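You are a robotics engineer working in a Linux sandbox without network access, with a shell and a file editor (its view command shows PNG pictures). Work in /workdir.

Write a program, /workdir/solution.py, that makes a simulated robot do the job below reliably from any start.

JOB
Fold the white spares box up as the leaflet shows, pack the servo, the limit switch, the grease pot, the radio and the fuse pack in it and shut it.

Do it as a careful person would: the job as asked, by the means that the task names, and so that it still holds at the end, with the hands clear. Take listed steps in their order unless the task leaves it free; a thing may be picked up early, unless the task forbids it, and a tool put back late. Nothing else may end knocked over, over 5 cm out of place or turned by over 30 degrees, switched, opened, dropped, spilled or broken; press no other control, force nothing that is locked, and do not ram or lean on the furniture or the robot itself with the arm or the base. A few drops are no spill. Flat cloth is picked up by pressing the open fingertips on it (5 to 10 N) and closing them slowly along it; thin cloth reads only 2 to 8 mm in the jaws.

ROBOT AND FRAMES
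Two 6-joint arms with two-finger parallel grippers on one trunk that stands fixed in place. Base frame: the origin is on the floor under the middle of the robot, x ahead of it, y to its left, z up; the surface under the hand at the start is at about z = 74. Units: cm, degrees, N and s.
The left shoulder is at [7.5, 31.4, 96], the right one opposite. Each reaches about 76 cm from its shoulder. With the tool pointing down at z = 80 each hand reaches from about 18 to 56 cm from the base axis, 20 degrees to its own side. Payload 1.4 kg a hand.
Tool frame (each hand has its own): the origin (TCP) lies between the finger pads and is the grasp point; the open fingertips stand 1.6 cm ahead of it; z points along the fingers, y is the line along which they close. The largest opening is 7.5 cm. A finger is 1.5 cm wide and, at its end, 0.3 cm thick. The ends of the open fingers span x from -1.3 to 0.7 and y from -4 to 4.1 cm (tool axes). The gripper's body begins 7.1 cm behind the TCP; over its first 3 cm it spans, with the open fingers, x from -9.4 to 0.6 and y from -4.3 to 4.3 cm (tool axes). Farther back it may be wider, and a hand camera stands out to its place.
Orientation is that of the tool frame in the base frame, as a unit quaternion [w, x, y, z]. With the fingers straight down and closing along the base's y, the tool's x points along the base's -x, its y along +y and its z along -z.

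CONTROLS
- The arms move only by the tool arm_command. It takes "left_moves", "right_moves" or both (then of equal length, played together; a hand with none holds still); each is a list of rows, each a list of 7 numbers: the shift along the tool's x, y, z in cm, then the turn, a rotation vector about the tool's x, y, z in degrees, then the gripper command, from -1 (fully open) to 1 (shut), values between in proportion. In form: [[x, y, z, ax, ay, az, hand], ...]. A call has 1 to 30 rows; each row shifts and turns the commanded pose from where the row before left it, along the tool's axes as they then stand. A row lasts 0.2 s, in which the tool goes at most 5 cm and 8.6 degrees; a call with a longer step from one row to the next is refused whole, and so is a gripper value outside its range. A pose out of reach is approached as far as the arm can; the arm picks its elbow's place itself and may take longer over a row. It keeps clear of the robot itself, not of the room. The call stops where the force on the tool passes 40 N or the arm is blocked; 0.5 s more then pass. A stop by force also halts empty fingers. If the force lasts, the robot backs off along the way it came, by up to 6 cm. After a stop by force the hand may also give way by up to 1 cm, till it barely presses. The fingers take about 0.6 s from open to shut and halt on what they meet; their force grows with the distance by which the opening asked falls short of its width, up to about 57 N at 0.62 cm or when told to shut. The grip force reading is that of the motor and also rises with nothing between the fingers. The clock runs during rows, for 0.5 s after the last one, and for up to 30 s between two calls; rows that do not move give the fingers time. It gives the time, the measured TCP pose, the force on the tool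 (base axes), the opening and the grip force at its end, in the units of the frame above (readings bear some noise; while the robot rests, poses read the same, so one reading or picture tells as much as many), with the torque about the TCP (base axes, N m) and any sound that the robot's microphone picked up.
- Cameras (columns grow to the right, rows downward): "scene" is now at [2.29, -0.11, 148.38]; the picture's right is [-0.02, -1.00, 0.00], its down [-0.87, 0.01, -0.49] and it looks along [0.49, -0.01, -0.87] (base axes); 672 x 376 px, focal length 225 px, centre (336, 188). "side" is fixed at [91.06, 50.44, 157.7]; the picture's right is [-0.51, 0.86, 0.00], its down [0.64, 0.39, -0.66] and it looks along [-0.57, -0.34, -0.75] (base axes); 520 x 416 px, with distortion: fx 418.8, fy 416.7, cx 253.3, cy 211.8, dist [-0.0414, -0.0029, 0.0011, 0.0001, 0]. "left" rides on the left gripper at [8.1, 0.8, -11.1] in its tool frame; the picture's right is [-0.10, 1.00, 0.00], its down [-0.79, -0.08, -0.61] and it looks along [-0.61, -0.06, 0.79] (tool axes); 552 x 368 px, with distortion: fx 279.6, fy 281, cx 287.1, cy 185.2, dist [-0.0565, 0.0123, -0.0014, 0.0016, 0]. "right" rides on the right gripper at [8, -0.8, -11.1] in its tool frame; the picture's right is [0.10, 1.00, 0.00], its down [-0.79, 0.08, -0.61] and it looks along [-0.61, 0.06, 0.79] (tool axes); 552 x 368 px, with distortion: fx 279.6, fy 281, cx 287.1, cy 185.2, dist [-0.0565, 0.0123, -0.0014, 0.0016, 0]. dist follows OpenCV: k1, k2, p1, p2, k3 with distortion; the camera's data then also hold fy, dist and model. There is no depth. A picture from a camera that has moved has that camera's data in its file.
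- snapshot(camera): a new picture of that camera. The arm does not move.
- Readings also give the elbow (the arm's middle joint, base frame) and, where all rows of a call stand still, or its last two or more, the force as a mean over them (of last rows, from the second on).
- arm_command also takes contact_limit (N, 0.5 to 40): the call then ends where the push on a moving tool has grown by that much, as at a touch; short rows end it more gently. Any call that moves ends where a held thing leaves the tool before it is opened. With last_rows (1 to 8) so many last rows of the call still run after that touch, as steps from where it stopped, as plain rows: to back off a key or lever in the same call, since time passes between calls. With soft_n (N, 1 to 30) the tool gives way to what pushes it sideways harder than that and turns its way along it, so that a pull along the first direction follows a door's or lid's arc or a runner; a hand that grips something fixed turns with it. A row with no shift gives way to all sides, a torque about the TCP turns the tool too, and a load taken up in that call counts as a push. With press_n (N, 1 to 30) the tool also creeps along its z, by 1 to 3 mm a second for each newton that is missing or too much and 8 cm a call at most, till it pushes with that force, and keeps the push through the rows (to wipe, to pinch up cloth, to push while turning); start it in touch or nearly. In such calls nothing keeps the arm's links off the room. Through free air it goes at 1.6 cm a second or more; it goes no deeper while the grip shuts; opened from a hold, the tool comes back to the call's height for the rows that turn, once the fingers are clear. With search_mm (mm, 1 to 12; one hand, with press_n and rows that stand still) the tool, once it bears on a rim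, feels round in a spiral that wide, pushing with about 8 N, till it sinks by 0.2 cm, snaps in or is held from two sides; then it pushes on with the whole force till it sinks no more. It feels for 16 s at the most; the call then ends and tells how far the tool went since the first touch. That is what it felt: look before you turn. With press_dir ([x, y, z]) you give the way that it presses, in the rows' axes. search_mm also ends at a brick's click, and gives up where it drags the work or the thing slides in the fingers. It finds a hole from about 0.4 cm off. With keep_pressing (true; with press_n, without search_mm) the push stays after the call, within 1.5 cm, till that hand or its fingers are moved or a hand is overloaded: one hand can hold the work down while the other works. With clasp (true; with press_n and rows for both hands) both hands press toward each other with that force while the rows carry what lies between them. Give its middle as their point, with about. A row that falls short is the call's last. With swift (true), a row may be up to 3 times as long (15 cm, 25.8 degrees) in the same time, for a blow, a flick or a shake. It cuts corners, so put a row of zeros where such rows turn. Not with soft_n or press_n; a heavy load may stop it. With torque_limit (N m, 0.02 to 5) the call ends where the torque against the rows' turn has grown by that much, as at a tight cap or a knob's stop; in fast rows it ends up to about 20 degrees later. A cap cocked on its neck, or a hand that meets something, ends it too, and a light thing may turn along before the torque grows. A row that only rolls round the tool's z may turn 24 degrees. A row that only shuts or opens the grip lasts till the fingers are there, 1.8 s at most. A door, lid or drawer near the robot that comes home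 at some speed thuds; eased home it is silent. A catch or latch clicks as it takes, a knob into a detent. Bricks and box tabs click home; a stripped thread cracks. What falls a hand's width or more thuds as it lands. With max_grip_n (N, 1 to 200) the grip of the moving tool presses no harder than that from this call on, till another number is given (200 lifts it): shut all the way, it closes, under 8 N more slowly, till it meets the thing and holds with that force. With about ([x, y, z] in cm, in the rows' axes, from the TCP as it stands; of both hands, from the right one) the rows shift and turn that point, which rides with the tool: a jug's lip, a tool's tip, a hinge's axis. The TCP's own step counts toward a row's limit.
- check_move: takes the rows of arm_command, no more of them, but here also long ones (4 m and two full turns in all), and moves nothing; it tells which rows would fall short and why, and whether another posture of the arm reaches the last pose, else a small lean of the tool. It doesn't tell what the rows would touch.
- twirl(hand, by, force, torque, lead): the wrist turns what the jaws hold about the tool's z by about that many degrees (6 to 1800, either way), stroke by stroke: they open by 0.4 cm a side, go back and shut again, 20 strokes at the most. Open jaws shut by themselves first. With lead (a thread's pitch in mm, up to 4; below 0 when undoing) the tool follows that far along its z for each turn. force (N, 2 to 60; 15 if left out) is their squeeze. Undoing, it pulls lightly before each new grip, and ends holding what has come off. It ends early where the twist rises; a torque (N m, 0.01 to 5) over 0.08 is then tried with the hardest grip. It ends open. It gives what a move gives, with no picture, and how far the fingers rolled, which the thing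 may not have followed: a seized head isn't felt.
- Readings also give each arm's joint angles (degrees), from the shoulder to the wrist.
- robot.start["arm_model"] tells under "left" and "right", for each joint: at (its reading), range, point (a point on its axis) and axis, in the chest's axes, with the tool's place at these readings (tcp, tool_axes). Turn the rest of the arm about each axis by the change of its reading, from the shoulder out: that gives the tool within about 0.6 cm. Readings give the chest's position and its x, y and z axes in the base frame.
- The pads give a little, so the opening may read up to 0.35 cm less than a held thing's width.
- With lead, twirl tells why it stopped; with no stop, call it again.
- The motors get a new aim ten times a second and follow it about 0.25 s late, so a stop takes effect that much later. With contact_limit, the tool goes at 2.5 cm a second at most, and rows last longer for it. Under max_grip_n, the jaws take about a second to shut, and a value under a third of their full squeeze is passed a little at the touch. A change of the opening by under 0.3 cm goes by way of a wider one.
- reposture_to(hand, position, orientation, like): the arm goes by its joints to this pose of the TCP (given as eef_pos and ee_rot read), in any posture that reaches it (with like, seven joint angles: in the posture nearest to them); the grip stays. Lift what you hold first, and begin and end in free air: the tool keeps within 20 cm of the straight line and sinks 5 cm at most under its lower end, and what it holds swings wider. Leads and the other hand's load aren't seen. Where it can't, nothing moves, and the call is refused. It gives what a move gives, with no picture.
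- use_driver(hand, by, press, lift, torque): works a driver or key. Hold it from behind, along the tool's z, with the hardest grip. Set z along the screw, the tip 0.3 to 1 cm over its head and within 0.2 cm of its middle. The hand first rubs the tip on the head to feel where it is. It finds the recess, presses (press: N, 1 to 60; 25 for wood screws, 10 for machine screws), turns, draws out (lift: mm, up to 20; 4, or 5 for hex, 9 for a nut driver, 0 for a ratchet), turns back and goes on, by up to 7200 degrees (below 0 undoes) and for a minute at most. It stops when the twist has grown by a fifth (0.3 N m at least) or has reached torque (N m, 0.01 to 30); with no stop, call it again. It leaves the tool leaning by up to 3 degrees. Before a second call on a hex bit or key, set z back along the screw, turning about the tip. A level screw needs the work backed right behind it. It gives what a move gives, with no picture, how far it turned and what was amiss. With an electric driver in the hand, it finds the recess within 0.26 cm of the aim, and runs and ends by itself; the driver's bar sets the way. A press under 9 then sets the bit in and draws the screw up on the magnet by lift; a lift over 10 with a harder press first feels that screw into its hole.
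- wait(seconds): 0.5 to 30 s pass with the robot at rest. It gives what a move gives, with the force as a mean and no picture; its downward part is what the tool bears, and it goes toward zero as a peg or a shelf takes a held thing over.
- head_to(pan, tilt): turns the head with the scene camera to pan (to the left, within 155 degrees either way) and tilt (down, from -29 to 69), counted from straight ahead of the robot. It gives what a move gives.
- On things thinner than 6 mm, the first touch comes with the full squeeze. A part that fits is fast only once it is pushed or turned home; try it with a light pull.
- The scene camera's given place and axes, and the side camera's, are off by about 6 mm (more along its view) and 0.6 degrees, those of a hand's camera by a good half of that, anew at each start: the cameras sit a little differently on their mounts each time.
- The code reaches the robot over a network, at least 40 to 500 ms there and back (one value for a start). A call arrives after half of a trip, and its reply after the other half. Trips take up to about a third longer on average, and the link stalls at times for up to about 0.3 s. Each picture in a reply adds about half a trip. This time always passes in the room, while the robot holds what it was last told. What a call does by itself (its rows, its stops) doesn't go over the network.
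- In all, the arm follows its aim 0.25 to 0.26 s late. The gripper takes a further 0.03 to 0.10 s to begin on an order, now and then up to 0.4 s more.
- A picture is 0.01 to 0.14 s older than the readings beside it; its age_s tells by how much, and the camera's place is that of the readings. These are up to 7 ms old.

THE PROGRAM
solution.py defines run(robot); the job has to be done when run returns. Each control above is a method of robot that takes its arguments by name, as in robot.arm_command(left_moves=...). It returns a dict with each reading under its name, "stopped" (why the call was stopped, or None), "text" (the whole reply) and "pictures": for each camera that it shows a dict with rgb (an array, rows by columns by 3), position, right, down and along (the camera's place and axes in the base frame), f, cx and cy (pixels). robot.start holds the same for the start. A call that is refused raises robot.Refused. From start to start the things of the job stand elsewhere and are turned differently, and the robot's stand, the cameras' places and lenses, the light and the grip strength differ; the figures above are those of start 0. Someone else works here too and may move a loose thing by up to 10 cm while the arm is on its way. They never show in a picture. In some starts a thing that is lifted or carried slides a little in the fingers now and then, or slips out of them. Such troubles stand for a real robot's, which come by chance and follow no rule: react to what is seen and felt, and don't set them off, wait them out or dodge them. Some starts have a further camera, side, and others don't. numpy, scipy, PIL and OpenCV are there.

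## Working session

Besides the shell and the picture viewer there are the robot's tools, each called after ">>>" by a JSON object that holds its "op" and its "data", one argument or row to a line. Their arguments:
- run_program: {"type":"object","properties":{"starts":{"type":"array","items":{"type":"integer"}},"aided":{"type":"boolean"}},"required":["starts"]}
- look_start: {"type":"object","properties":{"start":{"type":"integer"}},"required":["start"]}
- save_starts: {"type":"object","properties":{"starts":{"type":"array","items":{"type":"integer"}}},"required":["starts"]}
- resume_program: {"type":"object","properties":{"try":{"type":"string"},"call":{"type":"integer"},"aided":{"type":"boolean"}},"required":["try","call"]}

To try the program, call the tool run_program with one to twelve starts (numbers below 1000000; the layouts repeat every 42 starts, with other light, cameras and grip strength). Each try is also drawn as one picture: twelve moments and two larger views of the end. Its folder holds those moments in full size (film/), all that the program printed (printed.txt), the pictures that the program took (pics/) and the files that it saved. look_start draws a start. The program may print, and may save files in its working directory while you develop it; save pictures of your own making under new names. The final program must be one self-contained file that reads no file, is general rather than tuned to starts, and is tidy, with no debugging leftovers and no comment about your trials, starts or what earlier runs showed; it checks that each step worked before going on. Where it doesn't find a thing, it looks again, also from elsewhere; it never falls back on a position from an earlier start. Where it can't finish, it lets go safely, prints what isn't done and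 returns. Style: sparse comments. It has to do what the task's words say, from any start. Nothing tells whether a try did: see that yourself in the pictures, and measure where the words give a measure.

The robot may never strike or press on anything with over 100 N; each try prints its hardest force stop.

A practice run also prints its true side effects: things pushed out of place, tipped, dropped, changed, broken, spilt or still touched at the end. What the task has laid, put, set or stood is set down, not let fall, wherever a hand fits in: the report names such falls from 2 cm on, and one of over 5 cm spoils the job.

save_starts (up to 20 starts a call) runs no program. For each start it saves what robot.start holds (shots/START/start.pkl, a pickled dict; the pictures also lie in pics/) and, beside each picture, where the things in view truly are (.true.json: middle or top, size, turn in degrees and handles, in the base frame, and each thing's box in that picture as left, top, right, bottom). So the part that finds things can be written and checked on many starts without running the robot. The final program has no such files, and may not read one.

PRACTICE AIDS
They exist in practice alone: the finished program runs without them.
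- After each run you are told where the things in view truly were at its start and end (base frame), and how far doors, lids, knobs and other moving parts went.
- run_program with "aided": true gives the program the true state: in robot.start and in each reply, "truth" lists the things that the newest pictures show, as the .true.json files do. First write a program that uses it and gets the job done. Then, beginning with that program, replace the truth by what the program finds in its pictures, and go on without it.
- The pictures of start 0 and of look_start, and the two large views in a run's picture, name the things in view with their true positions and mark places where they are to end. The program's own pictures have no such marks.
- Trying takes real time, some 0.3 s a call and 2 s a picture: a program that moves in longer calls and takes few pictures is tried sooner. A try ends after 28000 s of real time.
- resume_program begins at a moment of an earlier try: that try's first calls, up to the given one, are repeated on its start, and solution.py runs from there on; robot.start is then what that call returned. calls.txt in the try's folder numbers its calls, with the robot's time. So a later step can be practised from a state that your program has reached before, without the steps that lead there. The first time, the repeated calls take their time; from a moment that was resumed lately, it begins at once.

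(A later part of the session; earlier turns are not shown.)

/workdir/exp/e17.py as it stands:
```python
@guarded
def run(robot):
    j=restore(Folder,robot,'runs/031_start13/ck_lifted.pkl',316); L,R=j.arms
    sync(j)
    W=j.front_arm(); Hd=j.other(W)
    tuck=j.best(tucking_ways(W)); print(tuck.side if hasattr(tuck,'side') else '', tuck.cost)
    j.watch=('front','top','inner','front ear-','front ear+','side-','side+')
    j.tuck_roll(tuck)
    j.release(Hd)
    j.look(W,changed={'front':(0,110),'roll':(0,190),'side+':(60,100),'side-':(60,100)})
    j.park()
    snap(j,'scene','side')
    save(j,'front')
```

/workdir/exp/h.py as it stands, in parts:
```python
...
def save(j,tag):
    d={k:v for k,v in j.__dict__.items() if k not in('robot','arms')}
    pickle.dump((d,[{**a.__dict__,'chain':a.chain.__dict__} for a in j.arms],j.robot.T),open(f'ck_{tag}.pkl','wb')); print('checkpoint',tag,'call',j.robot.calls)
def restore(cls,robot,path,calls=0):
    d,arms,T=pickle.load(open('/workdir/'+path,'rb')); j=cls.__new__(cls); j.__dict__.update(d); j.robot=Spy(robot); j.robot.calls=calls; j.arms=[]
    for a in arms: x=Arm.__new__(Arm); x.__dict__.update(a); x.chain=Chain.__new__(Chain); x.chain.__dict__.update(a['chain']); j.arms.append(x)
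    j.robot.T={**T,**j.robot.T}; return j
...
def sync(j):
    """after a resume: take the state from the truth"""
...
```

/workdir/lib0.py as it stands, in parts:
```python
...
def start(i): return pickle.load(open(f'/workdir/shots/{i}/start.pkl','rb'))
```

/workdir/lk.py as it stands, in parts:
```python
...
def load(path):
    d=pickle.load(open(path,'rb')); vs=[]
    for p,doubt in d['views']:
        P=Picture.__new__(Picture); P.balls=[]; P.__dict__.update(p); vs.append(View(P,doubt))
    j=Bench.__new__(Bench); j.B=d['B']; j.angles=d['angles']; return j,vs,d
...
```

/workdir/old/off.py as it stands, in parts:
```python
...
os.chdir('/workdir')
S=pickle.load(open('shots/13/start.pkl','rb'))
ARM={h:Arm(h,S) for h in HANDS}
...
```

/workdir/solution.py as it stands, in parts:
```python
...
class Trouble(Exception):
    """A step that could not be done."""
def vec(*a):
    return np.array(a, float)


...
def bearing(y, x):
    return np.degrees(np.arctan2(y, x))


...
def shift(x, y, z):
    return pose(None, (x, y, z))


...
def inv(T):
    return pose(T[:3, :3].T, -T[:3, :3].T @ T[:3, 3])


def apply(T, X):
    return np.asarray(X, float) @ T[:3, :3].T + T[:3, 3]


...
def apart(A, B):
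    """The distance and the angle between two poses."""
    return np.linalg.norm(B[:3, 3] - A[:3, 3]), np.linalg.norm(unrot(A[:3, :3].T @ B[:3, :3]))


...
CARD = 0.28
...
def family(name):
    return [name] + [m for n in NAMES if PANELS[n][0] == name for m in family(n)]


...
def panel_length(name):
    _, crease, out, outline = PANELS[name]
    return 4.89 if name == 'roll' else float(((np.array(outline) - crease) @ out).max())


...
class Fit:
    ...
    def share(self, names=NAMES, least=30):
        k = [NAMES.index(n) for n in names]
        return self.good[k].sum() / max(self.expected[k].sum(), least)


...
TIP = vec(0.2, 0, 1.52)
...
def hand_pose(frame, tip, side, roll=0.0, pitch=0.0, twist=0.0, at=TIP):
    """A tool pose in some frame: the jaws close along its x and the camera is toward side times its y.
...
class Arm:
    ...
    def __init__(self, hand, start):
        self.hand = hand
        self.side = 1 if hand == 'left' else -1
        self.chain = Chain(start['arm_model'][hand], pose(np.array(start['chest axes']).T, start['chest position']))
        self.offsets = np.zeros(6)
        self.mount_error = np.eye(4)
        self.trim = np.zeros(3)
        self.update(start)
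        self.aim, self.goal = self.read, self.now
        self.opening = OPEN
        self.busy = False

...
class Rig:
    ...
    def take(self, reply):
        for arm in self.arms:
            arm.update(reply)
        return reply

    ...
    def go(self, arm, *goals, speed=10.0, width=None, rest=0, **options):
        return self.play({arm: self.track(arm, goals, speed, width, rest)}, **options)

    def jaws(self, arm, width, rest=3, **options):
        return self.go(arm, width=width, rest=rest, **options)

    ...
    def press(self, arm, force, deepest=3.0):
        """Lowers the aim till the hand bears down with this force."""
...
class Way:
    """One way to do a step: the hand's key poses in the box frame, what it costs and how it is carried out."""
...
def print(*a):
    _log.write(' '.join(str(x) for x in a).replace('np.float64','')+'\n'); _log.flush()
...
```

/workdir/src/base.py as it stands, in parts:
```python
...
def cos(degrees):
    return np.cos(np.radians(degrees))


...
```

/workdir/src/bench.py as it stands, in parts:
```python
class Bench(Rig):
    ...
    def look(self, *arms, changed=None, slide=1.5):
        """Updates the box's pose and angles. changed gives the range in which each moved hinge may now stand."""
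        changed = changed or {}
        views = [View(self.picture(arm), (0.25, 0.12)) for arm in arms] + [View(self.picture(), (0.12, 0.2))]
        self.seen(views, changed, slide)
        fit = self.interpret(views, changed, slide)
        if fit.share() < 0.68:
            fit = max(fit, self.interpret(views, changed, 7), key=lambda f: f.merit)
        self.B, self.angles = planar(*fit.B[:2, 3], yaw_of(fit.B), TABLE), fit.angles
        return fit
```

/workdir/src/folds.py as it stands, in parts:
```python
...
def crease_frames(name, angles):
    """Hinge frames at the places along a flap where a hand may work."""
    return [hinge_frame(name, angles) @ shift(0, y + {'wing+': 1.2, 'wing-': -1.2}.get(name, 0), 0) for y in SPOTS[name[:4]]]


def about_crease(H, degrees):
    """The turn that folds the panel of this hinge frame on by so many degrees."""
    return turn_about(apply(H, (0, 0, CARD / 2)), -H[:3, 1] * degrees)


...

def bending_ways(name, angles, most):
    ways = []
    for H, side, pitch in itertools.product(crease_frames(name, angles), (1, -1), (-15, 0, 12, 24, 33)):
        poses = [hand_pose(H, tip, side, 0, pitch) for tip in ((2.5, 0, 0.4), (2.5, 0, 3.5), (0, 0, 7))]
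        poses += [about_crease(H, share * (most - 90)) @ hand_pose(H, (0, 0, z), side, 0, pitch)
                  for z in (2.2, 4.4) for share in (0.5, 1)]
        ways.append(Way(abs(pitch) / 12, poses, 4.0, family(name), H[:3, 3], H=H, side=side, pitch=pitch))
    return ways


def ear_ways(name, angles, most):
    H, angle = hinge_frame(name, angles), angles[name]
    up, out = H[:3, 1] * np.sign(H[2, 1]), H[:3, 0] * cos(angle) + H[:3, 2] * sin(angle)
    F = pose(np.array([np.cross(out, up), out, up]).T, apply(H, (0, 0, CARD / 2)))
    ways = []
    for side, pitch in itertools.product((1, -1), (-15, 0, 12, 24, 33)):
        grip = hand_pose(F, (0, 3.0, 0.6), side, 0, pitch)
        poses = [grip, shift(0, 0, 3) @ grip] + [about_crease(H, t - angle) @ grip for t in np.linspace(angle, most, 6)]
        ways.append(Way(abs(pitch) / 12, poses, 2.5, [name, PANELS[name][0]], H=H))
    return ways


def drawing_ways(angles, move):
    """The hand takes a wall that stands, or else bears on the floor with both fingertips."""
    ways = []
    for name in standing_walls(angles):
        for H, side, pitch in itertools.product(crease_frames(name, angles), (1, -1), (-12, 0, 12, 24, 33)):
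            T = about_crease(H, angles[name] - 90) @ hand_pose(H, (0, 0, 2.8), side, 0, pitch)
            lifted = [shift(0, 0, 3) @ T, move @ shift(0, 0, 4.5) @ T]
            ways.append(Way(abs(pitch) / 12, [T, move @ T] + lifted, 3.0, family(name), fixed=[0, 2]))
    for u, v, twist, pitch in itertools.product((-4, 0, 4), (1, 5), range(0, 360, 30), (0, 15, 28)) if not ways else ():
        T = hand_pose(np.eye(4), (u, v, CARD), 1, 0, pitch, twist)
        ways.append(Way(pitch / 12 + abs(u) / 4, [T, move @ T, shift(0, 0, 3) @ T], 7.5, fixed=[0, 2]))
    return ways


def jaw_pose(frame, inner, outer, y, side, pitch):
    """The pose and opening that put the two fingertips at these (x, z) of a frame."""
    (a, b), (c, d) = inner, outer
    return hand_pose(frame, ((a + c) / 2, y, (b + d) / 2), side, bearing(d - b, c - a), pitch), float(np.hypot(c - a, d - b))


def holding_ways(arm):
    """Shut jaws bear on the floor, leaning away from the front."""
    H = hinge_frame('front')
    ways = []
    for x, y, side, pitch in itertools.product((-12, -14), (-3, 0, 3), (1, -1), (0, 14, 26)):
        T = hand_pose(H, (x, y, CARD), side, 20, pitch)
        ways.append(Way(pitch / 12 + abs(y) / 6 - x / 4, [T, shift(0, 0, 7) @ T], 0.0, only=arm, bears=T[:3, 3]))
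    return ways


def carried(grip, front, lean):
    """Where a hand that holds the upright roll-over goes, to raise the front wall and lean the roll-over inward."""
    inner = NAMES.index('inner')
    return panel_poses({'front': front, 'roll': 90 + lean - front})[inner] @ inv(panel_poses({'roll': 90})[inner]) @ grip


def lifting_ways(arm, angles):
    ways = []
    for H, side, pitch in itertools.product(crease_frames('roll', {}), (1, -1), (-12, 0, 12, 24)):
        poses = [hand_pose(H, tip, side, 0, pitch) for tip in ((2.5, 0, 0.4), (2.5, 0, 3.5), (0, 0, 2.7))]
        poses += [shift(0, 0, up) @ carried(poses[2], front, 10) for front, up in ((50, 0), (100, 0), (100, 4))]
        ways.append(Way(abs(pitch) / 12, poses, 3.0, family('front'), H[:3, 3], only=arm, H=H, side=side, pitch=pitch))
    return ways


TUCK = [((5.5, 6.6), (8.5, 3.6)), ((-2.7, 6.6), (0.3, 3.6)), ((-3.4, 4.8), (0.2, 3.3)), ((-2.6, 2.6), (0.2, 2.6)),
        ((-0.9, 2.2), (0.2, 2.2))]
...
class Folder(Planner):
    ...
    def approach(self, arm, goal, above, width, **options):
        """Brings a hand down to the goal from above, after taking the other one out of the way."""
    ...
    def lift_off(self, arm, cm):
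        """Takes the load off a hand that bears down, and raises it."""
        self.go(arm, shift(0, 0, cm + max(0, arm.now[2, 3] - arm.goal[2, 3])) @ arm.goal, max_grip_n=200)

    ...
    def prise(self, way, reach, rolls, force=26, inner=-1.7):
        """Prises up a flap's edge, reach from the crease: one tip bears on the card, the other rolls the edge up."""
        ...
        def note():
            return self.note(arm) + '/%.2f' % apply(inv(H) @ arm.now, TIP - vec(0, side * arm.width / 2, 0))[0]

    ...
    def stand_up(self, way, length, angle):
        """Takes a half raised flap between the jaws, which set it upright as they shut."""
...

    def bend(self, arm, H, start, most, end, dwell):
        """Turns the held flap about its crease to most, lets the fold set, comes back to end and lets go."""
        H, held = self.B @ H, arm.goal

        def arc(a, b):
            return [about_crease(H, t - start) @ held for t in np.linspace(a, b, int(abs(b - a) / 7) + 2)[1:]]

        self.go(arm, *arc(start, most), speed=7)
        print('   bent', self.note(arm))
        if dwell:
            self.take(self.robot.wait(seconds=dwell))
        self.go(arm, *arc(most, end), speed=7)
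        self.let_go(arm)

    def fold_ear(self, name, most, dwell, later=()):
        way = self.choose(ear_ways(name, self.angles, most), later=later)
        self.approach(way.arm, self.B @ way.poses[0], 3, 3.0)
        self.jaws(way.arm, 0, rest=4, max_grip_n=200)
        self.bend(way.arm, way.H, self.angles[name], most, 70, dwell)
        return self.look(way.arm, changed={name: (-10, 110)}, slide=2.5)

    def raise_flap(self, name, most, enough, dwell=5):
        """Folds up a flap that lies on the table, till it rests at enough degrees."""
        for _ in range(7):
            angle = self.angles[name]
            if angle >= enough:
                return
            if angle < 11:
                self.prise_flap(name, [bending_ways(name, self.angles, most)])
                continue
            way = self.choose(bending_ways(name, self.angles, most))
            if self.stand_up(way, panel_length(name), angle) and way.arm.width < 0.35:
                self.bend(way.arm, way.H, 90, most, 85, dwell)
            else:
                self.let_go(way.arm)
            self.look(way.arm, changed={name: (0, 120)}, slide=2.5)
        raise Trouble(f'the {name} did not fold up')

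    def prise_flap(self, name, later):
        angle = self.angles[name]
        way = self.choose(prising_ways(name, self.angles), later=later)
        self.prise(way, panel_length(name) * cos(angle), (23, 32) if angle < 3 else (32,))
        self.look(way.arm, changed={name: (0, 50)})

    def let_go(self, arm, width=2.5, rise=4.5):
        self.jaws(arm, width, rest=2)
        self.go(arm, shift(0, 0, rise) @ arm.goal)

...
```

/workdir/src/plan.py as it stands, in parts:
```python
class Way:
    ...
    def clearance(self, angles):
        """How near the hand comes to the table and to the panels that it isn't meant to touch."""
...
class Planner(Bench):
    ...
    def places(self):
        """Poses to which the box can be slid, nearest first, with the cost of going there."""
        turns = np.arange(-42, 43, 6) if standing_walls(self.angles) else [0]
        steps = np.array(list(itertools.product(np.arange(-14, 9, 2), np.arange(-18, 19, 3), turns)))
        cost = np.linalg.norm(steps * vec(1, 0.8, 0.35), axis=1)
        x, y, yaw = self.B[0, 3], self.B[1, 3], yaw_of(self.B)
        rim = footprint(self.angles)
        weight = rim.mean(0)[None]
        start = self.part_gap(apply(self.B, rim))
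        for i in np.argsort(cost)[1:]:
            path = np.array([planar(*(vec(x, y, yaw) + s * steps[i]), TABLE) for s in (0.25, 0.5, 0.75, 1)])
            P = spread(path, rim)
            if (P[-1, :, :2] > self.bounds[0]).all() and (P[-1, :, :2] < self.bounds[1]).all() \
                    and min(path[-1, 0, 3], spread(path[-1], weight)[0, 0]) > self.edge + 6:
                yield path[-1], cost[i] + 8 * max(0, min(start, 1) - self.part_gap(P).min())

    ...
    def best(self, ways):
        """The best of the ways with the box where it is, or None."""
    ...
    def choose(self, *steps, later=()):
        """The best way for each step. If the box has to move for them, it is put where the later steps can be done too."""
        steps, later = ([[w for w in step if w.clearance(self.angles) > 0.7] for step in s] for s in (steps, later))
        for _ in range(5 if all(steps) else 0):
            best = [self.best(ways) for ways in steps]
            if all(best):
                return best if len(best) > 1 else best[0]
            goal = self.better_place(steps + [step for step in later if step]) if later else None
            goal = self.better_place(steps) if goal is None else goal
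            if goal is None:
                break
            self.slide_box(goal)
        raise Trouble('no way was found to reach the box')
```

View /workdir/v/a.png

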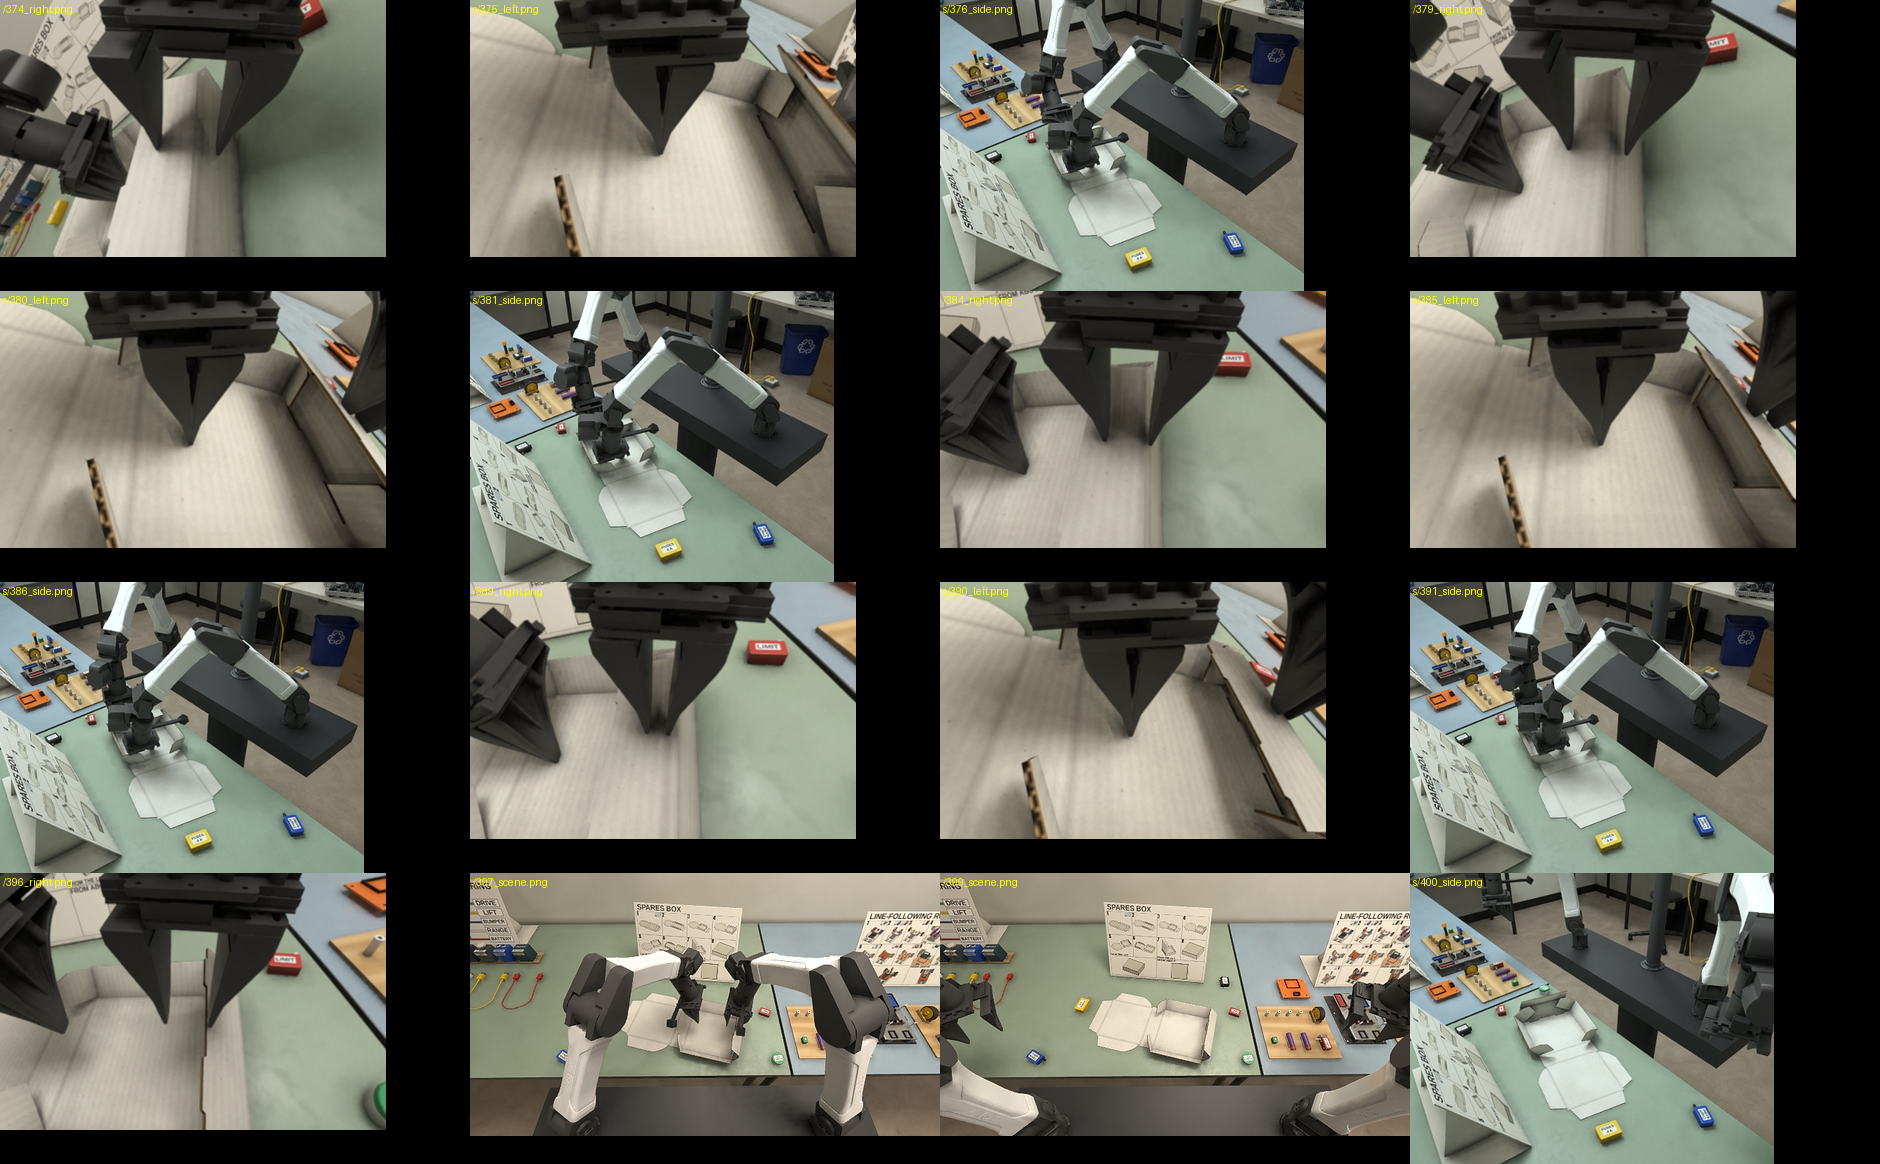

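```bash
cd /workdir && python3 - <<'E'
import pickle
s=pickle.load(open('shots/13/start.pkl','rb'))
print(s['arm_model']['left']['range'],s['arm_model']['right']['range'])
p='src/folds.py'; s=open(p).read()
i=s.index('def bending_ways('); k=s.index('def ear_ways(')
s=s[:i]+'''def creasing_path(H, radius, side, pitch, most):
    """From an upright grip: the hand tips the flap inward, opens, and presses it on down with its outer fingertip."""
    def pushing(angle, roll, width):
        tip = apply(about_crease(np.eye(4), angle), (radius, 0, 0))
        return hand_pose(H, tip, side, roll, pitch, at=TIP + vec(0, side * width / 2, 0)), width

    grip = hand_pose(H, (0, 0, radius + CARD / 2), side, 0, pitch)
    path = [(about_crease(H, a) @ grip, 0.0) for a in (0, 14, 28)] + [pushing(119, 26, 1.2), pushing(124, 12, 2.8)]
    return path + [pushing(a, 0, 3.8) for a in np.linspace(130, most, 5)]


def bending_ways(name, angles, most):
    ways = []
    for H, side, pitch in itertools.product(crease_frames(name, angles), (1, -1), (-15, 0, 12, 24, 33)):
        path = creasing_path(H, 0.57 * panel_length(name), side, pitch, most)
        poses = [hand_pose(H, tip, side, 0, pitch) for tip in ((2.5, 0, 0.4), (2.5, 0, 3.5), (0, 0, 7))]
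        poses += [path[k][0] for k in (2, 5, -1)]
        ways.append(Way(abs(pitch) / 12, poses, 4.0, family(name), H[:3, 3], H=H, side=side, pitch=pitch, path=path))
    return ways


'''+s[k:]
s=s.replace('''                self.bend(way.arm, way.H, 90, most, 85, dwell)
''','''                self.crease(way, dwell)
''')
s=s.replace('''    def bend(self''','''    def crease(self, way, dwell):
        """Folds the held flap right over and keeps it there, so that it springs back to upright."""
        arm, path = way.arm, [(self.B @ T, width) for T, width in way.path]
        self.go(arm, (arm.goal, 0.9), (path[0][0], 0.9), speed=4)
        self.jaws(arm, 0, rest=3)
        for part in (path[1:3],path[3:5],path[5:7],path[7:]):
            self.go(arm, *part, speed=4)
            print('   crease', self.note(arm), apply(inv(self.B @ way.H) @ arm.now, TIP + vec(0, way.side * arm.width / 2, 0)), self.robot.T['box'])
        self.take(self.robot.wait(seconds=dwell))
        back = self.B @ hand_pose(way.H, (-0.6, 0, 3.4), way.side, 0, way.pitch)
        self.go(arm, *path[-2:4:-1], back, shift(0, 0, 4) @ back, speed=6)

    def bend(self''')
s=s.replace("changed={name: (0, 120)}, slide=2.5","changed={name: (0, 125)}, slide=2.5")
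open(p,'w').write(s)
E
python3 - <<'E'
import sys,os; os.chdir('/workdir'); os.system('./b2 exp/e17.py'); os.chdir('/tmp'); sys.path.insert(0,'/workdir')
from solution import *
import builtins; print=builtins.print
for side in (1,-1):
  for T,w in creasing_path(np.eye(4),2.8,side,0,175): print(apply(T,[TIP+vec(0,w/2,0),TIP-vec(0,w/2,0)]).ravel().round(2),w)
E
```

```text
[[-148.0, 173.0], [-88.0, 118.0], [0.0, 0.0], [2.0, 175.0], [-88.0, 88.0], [2.0, 178.0], [-118.0, 118.0]] [[-148.0, 173.0], [-88.0, 118.0], [0.0, 0.0], [2.0, 175.0], [-88.0, 88.0], [2.0, 178.0], [-118.0, 118.0]]
[0.   0.   2.94 0.   0.   2.94] 0.0
[-0.68  0.    2.86 -0.68  0.    2.86] 0.0
[-1.31  0.    2.61 -1.31  0.    2.61] 0.0
[-1.24  0.    2.66 -2.31  0.    2.13] 1.2
[-1.45  0.    2.54 -4.19  0.    1.96] 2.8
[-1.69  0.    2.37 -5.49  0.    2.37] 3.8
[-2.1  0.   2.  -5.9  0.   2. ] 3.8
[-2.42  0.    1.56 -6.22  0.    1.56] 3.8
[-2.65  0.    1.06 -6.45  0.    1.06] 3.8
[-2.78  0.    0.52 -6.58  0.    0.52] 3.8
[0.   0.   2.94 0.   0.   2.94] 0.0
[-0.68  0.    2.86 -0.68  0.    2.86] 0.0
[-1.31  0.    2.61 -1.31  0.    2.61] 0.0
[-2.31 -0.    2.13 -1.24  0.    2.66] 1.2
[-4.19 -0.    1.96 -1.45  0.    2.54] 2.8
[-5.49 -0.    2.37 -1.69  0.    2.37] 3.8
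[-5.9 -0.   2.  -2.1  0.   2. ] 3.8
[-6.22 -0.    1.56 -2.42  0.    1.56] 3.8
[-6.45 -0.    1.06 -2.65  0.    1.06] 3.8
[-6.58 -0.    0.52 -2.78  0.    0.52] 3.8
```

```bash
cd /workdir && python3 - <<'E'
p='src/folds.py'; s=open(p).read()
s=s.replace("[pushing(a, 0, 3.8) for a in","[pushing(a, -4, 3.8) for a in")
s=s.replace("grip = hand_pose(F, (0, 3.0, 0.6), side, 0, pitch)","grip = hand_pose(F, (0, 3.2, 0.5), side, 0, pitch)")
s=s.replace("self.bend(way.arm, way.H, self.angles[name], most, 70, dwell)","self.bend(way.arm, way.H, self.angles[name], most, 0.58 * most, dwell)")
s=s.replace("changed={name: (-10, 110)}, slide=2.5","changed={name: (-10, 120)}, slide=2.5")
s=s.replace("self.prise(way, panel_length(name) * cos(angle), (23, 32) if angle < 3 else (32,))","""if name == 'roll':
            self.prise(way, panel_length(name) * cos(angle), (46,), inner=-1.25)
        else:
            self.prise(way, panel_length(name) * cos(angle), (23, 32) if angle < 3 else (32,))""")
open(p,'w').write(s)
E
cat > exp/e18.py <<'E'
@guarded
def run(robot):
    j=restore(Folder,robot,'runs/026_start13/ck_walls.pkl',157); L,R=j.arms
    sync(j)
    for n in ('side+','side-'): j.watch=(n,'front ear'+n[-1],'back ear'+n[-1]); j.raise_flap(n,175,85)
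    save(j,'walls')
    todo=['back ear-','back ear+','front ear-','front ear+']
    while todo:
        ways={n:[w for w in ear_ways(n,j.angles,140) if w.clearance(j.angles)>0.7] for n in todo}
        n=next((n for n in todo if j.best(ways[n])),todo[0]); todo.remove(n)
        j.watch=(n,'side'+n[-1]); j.fold_ear(n,140,4,[ways[m] for m in todo])
    save(j,'ears')
E
./b2 exp/e18.py
```

```text
(no output)
```

>>> {"op": "resume_program", "data": {
  "try": "runs/026_start13",
  "call": 157,
  "aided": true
}}

```text
start 13: the program ran to its end; ended at 508 s after 105 calls; force stops 0; side effects: spares on the floor; picture: runs/033_start13/film.png
truly, at the start (base frame, cm): white spares box middle [41.7, 1.5, 74.1], turned 18.0 degrees; servo middle [62.0, -21.9, 75.0], turned 0.0 degrees; white spares box inside top [41.7, 1.7, 74.3], turned 18.0 degrees; limit switch middle [46.9, -24.4, 74.9], turned -113.0 degrees; grease pot middle [27.3, -25.6, 75.2], turned -82.0 degrees; radio middle [28.4, 48.6, 75.0], turned -118.0 degrees; fuse pack middle [50.3, 37.4, 75.1], turned 163.0 degrees; white spares box left front ear middle [34.8, -13.0, 74.1], turned to -0.0 degrees (shut 90.0, open 0.0); white spares box wall top middle [46.1, -12.2, 74.1], turned to -0.0 degrees (shut 90.0, open 0.0); white spares box inner wall middle [47.0, -14.8, 74.1], turned to 0.0 degrees (shut 90.0, open 0.0); white spares box front wall middle [45.3, -9.5, 74.1], turned to -0.0 degrees (shut 90.0, open 0.0); white spares box left side middle [31.2, -1.8, 74.1], turned to 0.0 degrees (shut 90.0, open 0.0); line sensor middle [34.0, -36.5, 75.8], turned -90.0 degrees; long spacer middle [45.0, -36.4, 76.3], turned -90.0 degrees; white spares box lid flap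 middle [31.6, 33.3, 74.1], turned to 0.0 degrees (shut 90.0, open 0.0); white spares box right front ear middle [55.9, -6.3, 74.1], turned to -0.0 degrees (shut 90.0, open 0.0)
truly, at the end (base frame, cm): white spares box middle [17.6, -19.4, 4.1], turned -37.0 degrees; servo middle [62.0, -21.9, 75.0], turned 0.0 degrees; limit switch middle [46.9, -24.4, 74.9], turned -113.0 degrees; grease pot middle [27.3, -25.6, 75.2], turned -82.0 degrees; radio middle [28.4, 48.6, 75.0], turned -118.0 degrees; fuse pack middle [50.3, 37.4, 75.1], turned 163.0 degrees; long spacer middle [45.0, -36.4, 76.3], turned -90.0 degrees; line sensor middle [34.0, -36.5, 75.8], turned -90.0 degrees; long spacer middle [45.0, -40.6, 76.3], turned -90.0 degrees; battery cell middle [33.5, -42.5, 75.7], turned -90.0 degrees; long spacer middle [45.0, -44.8, 76.3], turned -90.0 degrees; parts board middle [38.5, -46.5, 75.0], turned -90.0 degrees; battery cell middle [33.5, -48.0, 75.7], turned -90.0 degrees; long spacer middle [45.0, -49.0, 76.3], turned -90.0 degrees; leaflet middle [73.8, 6.8, 87.3], turned -96.0 degrees; gear motor middle [33.0, -54.5, 75.9], turned -90.0 degrees
truly, parts that move: white spares box left front ear turns from 90 (shut) to 0 (open) degrees: -0 at the start, -0 to -0 on the way, -0 at the end; white spares box wall top turns from 90 (shut) to 0 (open) degrees: -0 at the start, -0 to -0 on the way, -0 at the end; white spares box inner wall turns from 90 (shut) to 0 (open) degrees: 0 at the start, 0 to 0 on the way, -0 at the end; white spares box front wall turns from 90 (shut) to 0 (open) degrees: -0 at the start, -0 to 0.7 on the way, 0.4 at the end; white spares box left side turns from 90 (shut) to 0 (open) degrees: 0 at the start, 0 to 69.4 on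 the way, 68.6 at the end; white spares box lid flap turns from 90 (shut) to 0 (open) degrees: 0 at the start, 0 to 0 on the way, 0 at the end; white spares box right front ear turns from 90 (shut) to 0 (open) degrees: -0 at the start, -0 to 1.2 on the way, 1.1 at the end; white spares box right side turns from 90 (shut) to 0 (open) degrees: 27.2 at the start, 27.2 to 116.5 on the way, 59.3 at the end
```

```bash
cd /workdir && ./show '[-12:]'
```

```text
/workdir/runs/033_start13
aim-read left [ 6.02 37.34]
aim-read right [0.38 0.85]
[161 297s] look   B=(37.3,1.6,14.3) true(38.3,1.6,14) side+=27/27 side-=69/69 share 0.72
   !! 167 stopped in row 6 (left hand): the held thing left the tool; the commanded pose is now the measured one []
   crease 58,0,1/53/0.63/9 [-0.31  0.01  3.66] ([35.2, 1.0, 74.1], 13.0, 0)
   crease 46,0,1/0/2.77/2 [-1.04 -0.15  2.7 ] ([35.2, 1.0, 74.1], 13.0, 0)
   crease 44,0,1/0/3.82/2 [-1.89 -0.04  2.09] ([35.3, 1.0, 74.1], 13.0, 0)
   crease 44,0,1/0/3.82/2 [-2.69  0.22  0.71] ([35.3, 1.0, 74.1], 13.0, 0)
[178 328s] look left side+ B=(34.8,1.2,13.7) true(35.6,1.0,13) side+=42/43 side-=69/69 share 0.73
   crease 116,0,1/20/0.27/2 [-1.34  0.42  2.55] ([35.2, 1.5, 74.1], 12.0, 0)
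   crease 58,0,1/1/2.81/2 [-0.51 -0.25  2.68] ([32.0, 0.4, 74.2], 11.0, 0)
   crease 58,0,1/0/3.84/2 [-1.5   0.03  1.94] ([31.5, 0.4, 74.1], 12.0, 0)
   crease 58,0,1/0/3.84/2 [-2.41  0.17  0.64] ([30.9, 0.3, 74.1], 12.0, 0)
[193 361s] look left side+ B=(30.2,0.4,12.5) true(30.9,0.3,12) side+=57/57 side-=69/69 share 0.73
   !! 199 stopped in row 6 (right hand): the held thing left the tool; the commanded pose is now the measured one []
   crease 115,0,1/24/0.24/1 [-1.84 -0.42  2.58] ([30.2, -0.4, 74.2], 13.0, 0)
   crease 58,0,1/0/2.79/2 [-0.94 -0.01  2.81] ([27.3, -0.3, 74.1], 9.0, 0)
   crease 58,0,1/0/3.79/1 [-1.9  -0.16  2.28] ([26.9, -0.4, 74.1], 9.0, 0)
   crease 58,0,1/0/3.79/3 [-2.73 -0.26  1.03] ([26.3, -0.4, 74.1], 7.0, 0)
[210 402s] look right side+ B=(25.7,-0.5,8.7) true(26.5,-0.4,8) side+=56/57 side-=69/69 share 0.74
   !! 215 stopped in row 6 (right hand): the held thing left the tool; the commanded pose is now the measured one []
   crease 115,0,1/53/0.21/-0 [-1.81 -0.1   2.33] ([25.6, -0.9, 74.2], 9.0, 0)
   crease 62,0,1/0/2.82/2 [-0.95  0.08  2.91] ([23.0, -0.9, 74.1], 6.0, 0)
   crease 61,0,1/0/3.84/2 [-1.68  0.05  2.29] ([22.8, -0.9, 74.1], 6.0, 0)
   crease 61,0,1/0/3.84/2 [-2.63 -0.17  0.87] ([22.3, -0.9, 74.2], 5.0, 7)
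[226 430s] look right side+ B=(23.1,-1.1,9.6) true(24.0,-0.9,9) side+=59/60 side-=69/69 share 0.82
   crease 113,1,1/28/0.24/0 [-1.56  0.41  2.67] ([23.3, -0.4, 74.3], 7.0, 3)
   crease 62,1,1/0/2.81/2 [-1.08 -0.05  3.05] ([21.4, -0.6, 74.0], 3.0, 15)
   crease 62,1,1/0/3.84/2 [-1.79  0.02  2.45] ([20.9, -0.5, 73.8], 2.0, 20)
   crease 62,1,1/0/3.84/2 [-2.61  0.34  1.13] ([20.3, -0.4, 73.8], 2.0, 11)
[244 475s] look left side+ B=(26.7,-1.8,3.0) true(22.6,-1.3,15 z74.6 tilt34) side+=76/59 side-=69/69 share 0.28
   ♪ 245 ['heard: thud, thud'] ['stopped', 'text', 'time', "left joints allow a turn about the tool's z of", 'chest position', 'chest axes', 'head pan, tilt', 'heard', 'truth', 'pictures']
[254 497s] look right side+ B=(30.3,-9.8,2.2) true(17.6,-19.4,-37 z4.1 tilt20) side+=68/59? side-=70/69? share 0.17
[262 507s] look right side+ B=(30.0,-9.9,1.1) true(17.6,-19.4,-37 z4.1 tilt20) side+=40/59? side-=71/69? share 0.16
STOP Trouble the side+ did not fold up
```

```bash
cd /workdir && python3 - <<'E'
p='src/folds.py'; s=open(p).read()
i=s.index('def creasing_path('); k=s.index('def ear_ways(')
s=s[:i]+'''def jaw_pose(frame, inner, outer, y, side, pitch):
    """The pose and opening that put the two fingertips at these (x, z) of a frame."""
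    (a, b), (c, d) = inner, outer
    return hand_pose(frame, ((a + c) / 2, y, (b + d) / 2), side, bearing(d - b, c - a), pitch), float(np.hypot(c - a, d - b))


def bending_ways(name, angles, most=122):
    ways = []
    for H, side, pitch in itertools.product(crease_frames(name, angles), (1, -1), (-15, 0, 12, 24, 33)):
        poses = [hand_pose(H, tip, side, 0, pitch) for tip in ((2.5, 0, 0.4), (2.5, 0, 3.5), (0, 0, 7))]
        poses += [about_crease(H, share * (most - 90)) @ hand_pose(H, (0, 0, z), side, 0, pitch)
                  for z in (2.2, 4.4) for share in (0.5, 1)]
        ways.append(Way(abs(pitch) / 12, poses, 4.0, family(name), H[:3, 3], H=H, side=side, pitch=pitch))
    return ways


def creasing_ways(name, angles, most):
    """One fingertip bears on the card inside the flap, while the other goes round the crease and lays the flap over."""
    length = panel_length(name)
    edge = length * cos(np.clip(angles[name], 62, 90)) + CARD / 2
    anchor = (max(edge - 7.45, -length - 1.2), CARD)
    tips = [(edge, CARD + 0.15), (edge - 0.2, 1.3)]
    tips += [apply(about_crease(np.eye(4), a), (0.52 * length, 0, 0))[[0, 2]] for a in np.linspace(95, most, 6)]
    ways = []
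    for H, side, pitch in itertools.product(crease_frames(name, angles), (1, -1), (-15, 0, 12, 24, 33)):
        path = [jaw_pose(H, anchor, tip, 0, side, pitch) for tip in tips]
        poses = [shift(0, 0, 6) @ path[0][0]] + [path[k][0] for k in (0, 3, 4, -1)]
        ways.append(Way(abs(pitch) / 12, poses, 6.0, family(name), apply(H, (anchor[0], 0, 0)), H=H, path=path))
    return ways


'''+s[k:]
i=s.index('def jaw_pose(',s.index('def drawing_ways')); k=s.index('def holding_ways(')
s=s[:i]+s[k:]
i=s.index('    def crease(self'); k=s.index('    def bend(self')
s=s[:i]+'''    def crease(self, way, dwell):
        """Folds a standing flap right over and keeps it there, so that it springs back to upright."""
        arm, out = way.arm, (self.B @ way.H)[:3, 0]
        start, width = self.B @ way.path[0][0], way.path[0][1]
        self.approach(arm, shift(*(0.7 * out + (0, 0, 0.5))) @ start, 5, width)
        self.go(arm, shift(*(-0.4 * out + (0, 0, 0.5))) @ start, speed=3)
        self.press(arm, 14)
        pressed = arm.goal @ inv(start)
        path = [(pressed @ self.B @ T, width) for T, width in way.path]
        for part in (path[1:3],path[3:5],path[5:7],path[7:]):
            self.go(arm, *part, speed=2.5, max_grip_n=30)
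            print('   crease', self.note(arm), apply(inv(self.B @ way.H) @ arm.now, TIP + np.outer((1, -1), (0, arm.width / 2, 0))).ravel(), self.robot.T['box'])
        self.take(self.robot.wait(seconds=dwell))
        print('   crease', self.note(arm))
        self.go(arm, *path[-2::-1], speed=5)
        self.lift_off(arm, 6)

'''+s[k:]
i=s.index('    def raise_flap('); k=s.index('    def prise_flap(')
s=s[:i]+'''    def raise_flap(self, name, most, enough, dwell=5):
        """Folds up a flap that lies on the table, till it rests at enough degrees."""
        for _ in range(8):
            angle = self.angles[name]
            if angle >= enough:
                return
            later = [bending_ways(name, self.angles), creasing_ways(name, self.angles, most)]
            if angle < 11:
                self.prise_flap(name, later)
                continue
            if angle > 61:
                way = self.choose(later[1])
                self.crease(way, dwell)
            else:
                way = self.choose(later[0], later=later[1:])
                if self.stand_up(way, panel_length(name), angle) and way.arm.width < 0.35:
                    self.bend(way.arm, way.H, 90, 122, 80, dwell)
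                else:
                    self.let_go(way.arm)
            self.look(way.arm, changed={name: (0, 125)}, slide=2.5)
        raise Trouble(f'the {name} did not fold up')

'''+s[k:]
open(p,'w').write(s)
p='src/plan.py'; s=open(p).read()
s=s.replace("            if all(best):\n","            if all(best) and self.B[0, 3] > self.edge + 6:\n").replace("> self.edge + 6:\n                yield","> self.edge + 8:\n                yield")
open(p,'w').write(s)
p='src/bench.py'; s=open(p).read()
s=s.replace("""        self.B, self.angles = planar""","""        if fit.share() < 0.42:
            raise Trouble('the box was not made out')
        self.B, self.angles = planar""")
open(p,'w').write(s)
E
sed -i 's/j.raise_flap(n,175,85)/j.raise_flap(n,165,85)/' exp/e18.py; ./b2 exp/e18.py; python3 - <<'E'
import sys,os; os.chdir('/tmp'); sys.path.insert(0,'/workdir')
from solution import *
import builtins; print=builtins.print
w=creasing_ways('side+',{'side+':69},165)[1]
for T,x in w.path: print(apply(inv(w.H)@T,[TIP+vec(0,x/2,0),TIP-vec(0,x/2,0)]).ravel().round(2),round(x,2),apart(w.path[0][0],T)[1].round())
E
```

```text
[ 1.9  -0.    0.43 -5.55  0.    0.28] 7.45 0.0
[ 1.7  -0.    1.3  -5.55  0.    0.28] 7.32 7.0
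[-0.08 -0.    2.7  -5.55  0.    0.28] 5.98 23.0
[-0.7  -0.    2.6  -5.55  0.    0.28] 5.37 24.0
[-1.28 -0.    2.36 -5.55 -0.    0.28] 4.75 25.0
[-1.78 -0.    1.99 -5.55 -0.    0.28] 4.14 23.0
[-2.17 -0.    1.5  -5.55 -0.    0.28] 3.59 19.0
[-2.43 -0.    0.94 -5.55 -0.    0.28] 3.18 11.0
```

>>> {"op": "resume_program", "data": {
  "try": "runs/026_start13",
  "call": 157,
  "aided": true
}}

```text
start 13: the program ran to its end; ended at 538 s after 153 calls; force stops 0; side effects: none; picture: runs/034_start13/film.png
truly, at the start (base frame, cm): white spares box middle [41.7, 1.5, 74.1], turned 18.0 degrees; servo middle [62.0, -21.9, 75.0], turned 0.0 degrees; white spares box inside top [41.7, 1.7, 74.3], turned 18.0 degrees; limit switch middle [46.9, -24.4, 74.9], turned -113.0 degrees; grease pot middle [27.3, -25.6, 75.2], turned -82.0 degrees; radio middle [28.4, 48.6, 75.0], turned -118.0 degrees; fuse pack middle [50.3, 37.4, 75.1], turned 163.0 degrees; white spares box left front ear middle [34.8, -13.0, 74.1], turned to -0.0 degrees (shut 90.0, open 0.0); white spares box wall top middle [46.1, -12.2, 74.1], turned to -0.0 degrees (shut 90.0, open 0.0); white spares box inner wall middle [47.0, -14.8, 74.1], turned to 0.0 degrees (shut 90.0, open 0.0); white spares box front wall middle [45.3, -9.5, 74.1], turned to -0.0 degrees (shut 90.0, open 0.0); white spares box left side middle [31.2, -1.8, 74.1], turned to 0.0 degrees (shut 90.0, open 0.0); line sensor middle [34.0, -36.5, 75.8], turned -90.0 degrees; long spacer middle [45.0, -36.4, 76.3], turned -90.0 degrees; white spares box lid flap middle [31.6, 33.3, 74.1], turned to 0.0 degrees (shut 90.0, open 0.0); white spares box right front ear middle [55.9, -6.3, 74.1], turned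 to -0.0 degrees (shut 90.0, open 0.0)
truly, at the end (base frame, cm): white spares box middle [30.5, 2.0, 74.2], turned 2.0 degrees; servo middle [62.0, -21.9, 75.0], turned 0.0 degrees; white spares box inside top [30.5, 2.2, 74.3], turned 2.0 degrees; limit switch middle [46.9, -24.4, 74.9], turned -113.0 degrees; grease pot middle [27.3, -25.6, 75.2], turned -82.0 degrees; radio middle [28.4, 48.6, 75.0], turned -118.0 degrees; fuse pack middle [50.3, 37.4, 75.1], turned 163.0 degrees; white spares box right front ear middle [40.3, -9.4, 76.4], turned to 0.5 degrees (shut 90.0, open 0.0); white spares box right side middle [40.0, 2.3, 76.5], turned to 69.0 degrees (shut 90.0, open 0.0); white spares box front wall middle [30.8, -9.6, 74.2], turned to 0.2 degrees (shut 90.0, open 0.0); white spares box wall top middle [30.9, -12.4, 74.2], turned to -0.1 degrees (shut 90.0, open 0.0); white spares box inner wall middle [31.0, -15.1, 74.2], turned to -0.0 degrees (shut 90.0, open 0.0); white spares box right back ear middle [39.7, 13.9, 76.4], turned to 0.6 degrees (shut 90.0, open 0.0); white spares box left front ear middle [21.3, -10.0, 76.4], turned to -0.0 degrees (shut 90.0, open 0.0); white spares box left side middle [20.9, 1.8, 76.4], turned to 68.6 degrees (shut 90.0, open 0.0); white spares box back wall middle [30.2, 13.7, 74.2], turned to -0.0 degrees (shut 90.0, open 0.0)
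truly, parts that move: white spares box left front ear turns from 90 (shut) to 0 (open) degrees: -0 at the start, -0 to -0 on the way, -0 at the end; white spares box wall top turns from 90 (shut) to 0 (open) degrees: -0 at the start, -0.1 to -0 on the way, -0.1 at the end; white spares box inner wall turns from 90 (shut) to 0 (open) degrees: 0 at the start, 0 to 0 on the way, -0 at the end; white spares box front wall turns from 90 (shut) to 0 (open) degrees: -0 at the start, -0.2 to 0.2 on the way, 0.2 at the end; white spares box left side turns from 90 (shut) to 0 (open) degrees: 0 at the start, 0 to 69.4 on the way, 68.6 at the end; white spares box lid flap turns from 90 (shut) to 0 (open) degrees: 0 at the start, 0 to 0 on the way, 0 at the end; white spares box right front ear turns from 90 (shut) to 0 (open) degrees: -0 at the start, -0 to 0.5 on the way, 0.5 at the end; white spares box right side turns from 90 (shut) to 0 (open) degrees: 27.2 at the start, 27.2 to 119.9 on the way, 69 at the end
```

```bash
cd /workdir && ./show '[-12:]'
```

```text
/workdir/runs/034_start13
aim-read left [ 6.02 37.34]
aim-read right [0.38 0.85]
[161 297s] look   B=(37.3,1.6,14.3) true(38.3,1.6,14) side+=27/27 side-=69/69 share 0.72
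   bent 119,0,1/36/0.22/1
[174 322s] look left side+ B=(37.8,1.2,15.3) true(38.8,1.0,15) side+=69/69 side-=69/69 share 0.69
   crease 103,0,1/0/5.93/26 [-0.53 -0.06  2.11 -5.98 -0.04 -0.21] ([38.5, 1.1, 74.1], 14.0, 0)
   crease 115,0,1/1/4.78/21 [-1.11  0.12  1.99 -5.38  0.14 -0.15] ([38.7, 1.3, 74.1], 14.0, 0)
   crease 111,0,1/1/3.55/9 [-0.87  0.22  1.41 -4.11  0.27 -0.03] ([38.5, 1.4, 74.1], 14.0, 0)
   crease 103,0,1/1/3.32/10 [-0.76  0.26  0.79 -3.95  0.32 -0.14] ([38.3, 1.4, 74.1], 13.0, 0)
   crease 103,0,1/1/3.31/9
[193 357s] look right side+ B=(37.3,1.6,13.7) true(38.2,1.5,13) side+=68/69 side-=68/69 share 0.76
   crease 103,0,1/0/5.99/20 [-6.12 -0.47 -0.02 -0.63 -0.45  2.39] ([37.7, 1.5, 74.1], 12.0, 0)
   crease 117,0,1/1/4.76/19 [-5.74 -0.45  0.02 -1.49 -0.4   2.16] ([37.8, 1.5, 74.1], 12.0, 0)
   crease 112,0,1/1/3.56/9 [-4.55 -0.21  0.1  -1.29 -0.24  1.53] ([37.5, 1.5, 74.1], 12.0, 0)
   crease 106,0,1/2/3.21/8 [-4.38 -0.12 -0.   -1.3  -0.15  0.89] ([37.3, 1.5, 74.1], 12.0, 0)
   crease 106,0,1/2/3.21/9
[215 393s] look right side+ B=(36.1,1.5,12.1) true(37.1,1.5,11) side+=68/69 side-=68/69 share 0.72
   crease 100,0,1/1/5.88/16 [-5.57 -0.04  0.01 -0.26  0.    2.55] ([36.5, 1.5, 74.1], 11.0, 0)
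   crease 110,0,1/0/4.78/14 [-5.17  0.02  0.09 -0.98  0.06  2.39] ([36.6, 1.5, 74.1], 11.0, 0)
   crease 108,0,1/0/3.45/9 [-4.48  0.24  0.12 -1.34  0.21  1.55] ([35.9, 1.5, 74.1], 10.0, 0)
   crease 101,0,1/0/3.05/10 [-4.31  0.24  0.02 -1.39  0.21  0.9 ] ([35.6, 1.6, 74.1], 9.0, 0)
   crease 101,0,1/0/3.05/10
[235 423s] look right side+ B=(34.5,1.5,9.8) true(35.4,1.5,9) side+=68/69 side-=68/69 share 0.78
   crease 102,0,1/0/5.90/17 [-5.51 -0.2   0.08 -0.17 -0.16  2.58] ([35.1, 1.5, 74.1], 8.0, 0)
   crease 113,0,1/0/4.66/15 [-5.13 -0.15  0.13 -1.02 -0.12  2.32] ([35.0, 1.5, 74.1], 8.0, 0)
   crease 112,0,1/2/3.56/8 [-4.43  0.03  0.13 -1.18  0.    1.59] ([34.8, 1.6, 74.1], 8.0, 0)
   crease 106,0,1/2/3.15/10 [-4.33  0.1   0.03 -1.31  0.06  0.91] ([34.4, 1.6, 74.1], 8.0, 0)
   crease 106,0,1/1/3.14/10
[252 451s] look right side+ B=(33.2,1.6,8.1) true(34.2,1.6,7) side+=68/69 side-=68/69 share 0.77
   crease 101,0,1/0/5.94/20 [-5.78 -0.22  0.08 -0.39 -0.16  2.58] ([33.7, 1.6, 74.1], 6.0, 0)
   crease 115,0,1/0/4.65/16 [-5.46 -0.21  0.11 -1.35 -0.15  2.28] ([33.7, 1.6, 74.1], 6.0, 0)
   crease 116,0,1/1/3.56/10 [-4.74  0.    0.11 -1.5  -0.    1.58] ([33.5, 1.7, 74.1], 6.0, 0)
   crease 108,0,1/2/3.18/10 [-4.49  0.09  0.06 -1.44  0.05  0.96] ([33.2, 1.7, 74.1], 5.0, 0)
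   crease 108,0,1/2/3.18/11
[272 480s] look right side+ B=(32.1,1.7,6.2) true(33.0,1.7,5) side+=68/69 side-=68/69 share 0.75
   crease 102,0,1/0/5.86/20 [-5.57 -0.23  0.11 -0.28 -0.15  2.62] ([32.6, 1.8, 74.1], 5.0, 0)
   crease 114,0,1/0/4.67/15 [-5.26 -0.17  0.15 -1.15 -0.1   2.37] ([32.6, 1.8, 74.1], 5.0, 0)
   crease 114,0,1/2/3.51/9 [-4.6   0.02  0.16 -1.4  -0.01  1.61] ([32.4, 1.8, 74.1], 4.0, 0)
   crease 107,0,1/1/3.08/11 [-4.38  0.16  0.1  -1.43  0.12  0.98] ([32.0, 1.9, 74.1], 4.0, 0)
   crease 107,0,1/1/3.08/11
[291 509s] look right side+ B=(30.8,1.9,4.5) true(31.8,1.9,4) side+=68/69 side-=68/69 share 0.76
   crease 102,0,1/0/5.91/18 [-5.62 -0.11  0.13 -0.28 -0.04  2.67] ([31.3, 1.9, 74.1], 3.0, 0)
   crease 114,0,1/0/4.69/17 [-5.32 -0.06  0.17 -1.18  0.01  2.39] ([31.3, 1.9, 74.1], 3.0, 0)
   crease 114,0,1/1/3.54/12 [-4.77  0.08  0.15 -1.54  0.07  1.6 ] ([30.9, 2.0, 74.1], 2.0, 0)
   crease 107,0,1/2/3.16/11 [-4.56  0.21  0.12 -1.52  0.15  0.98] ([30.6, 2.0, 74.1], 2.0, 0)
   crease 107,0,1/3/3.16/11
[310 537s] look right side+ B=(29.4,2.1,2.4) true(30.5,2.0,2) side+=68/69 side-=68/69 share 0.74
STOP Trouble the side+ did not fold up
```

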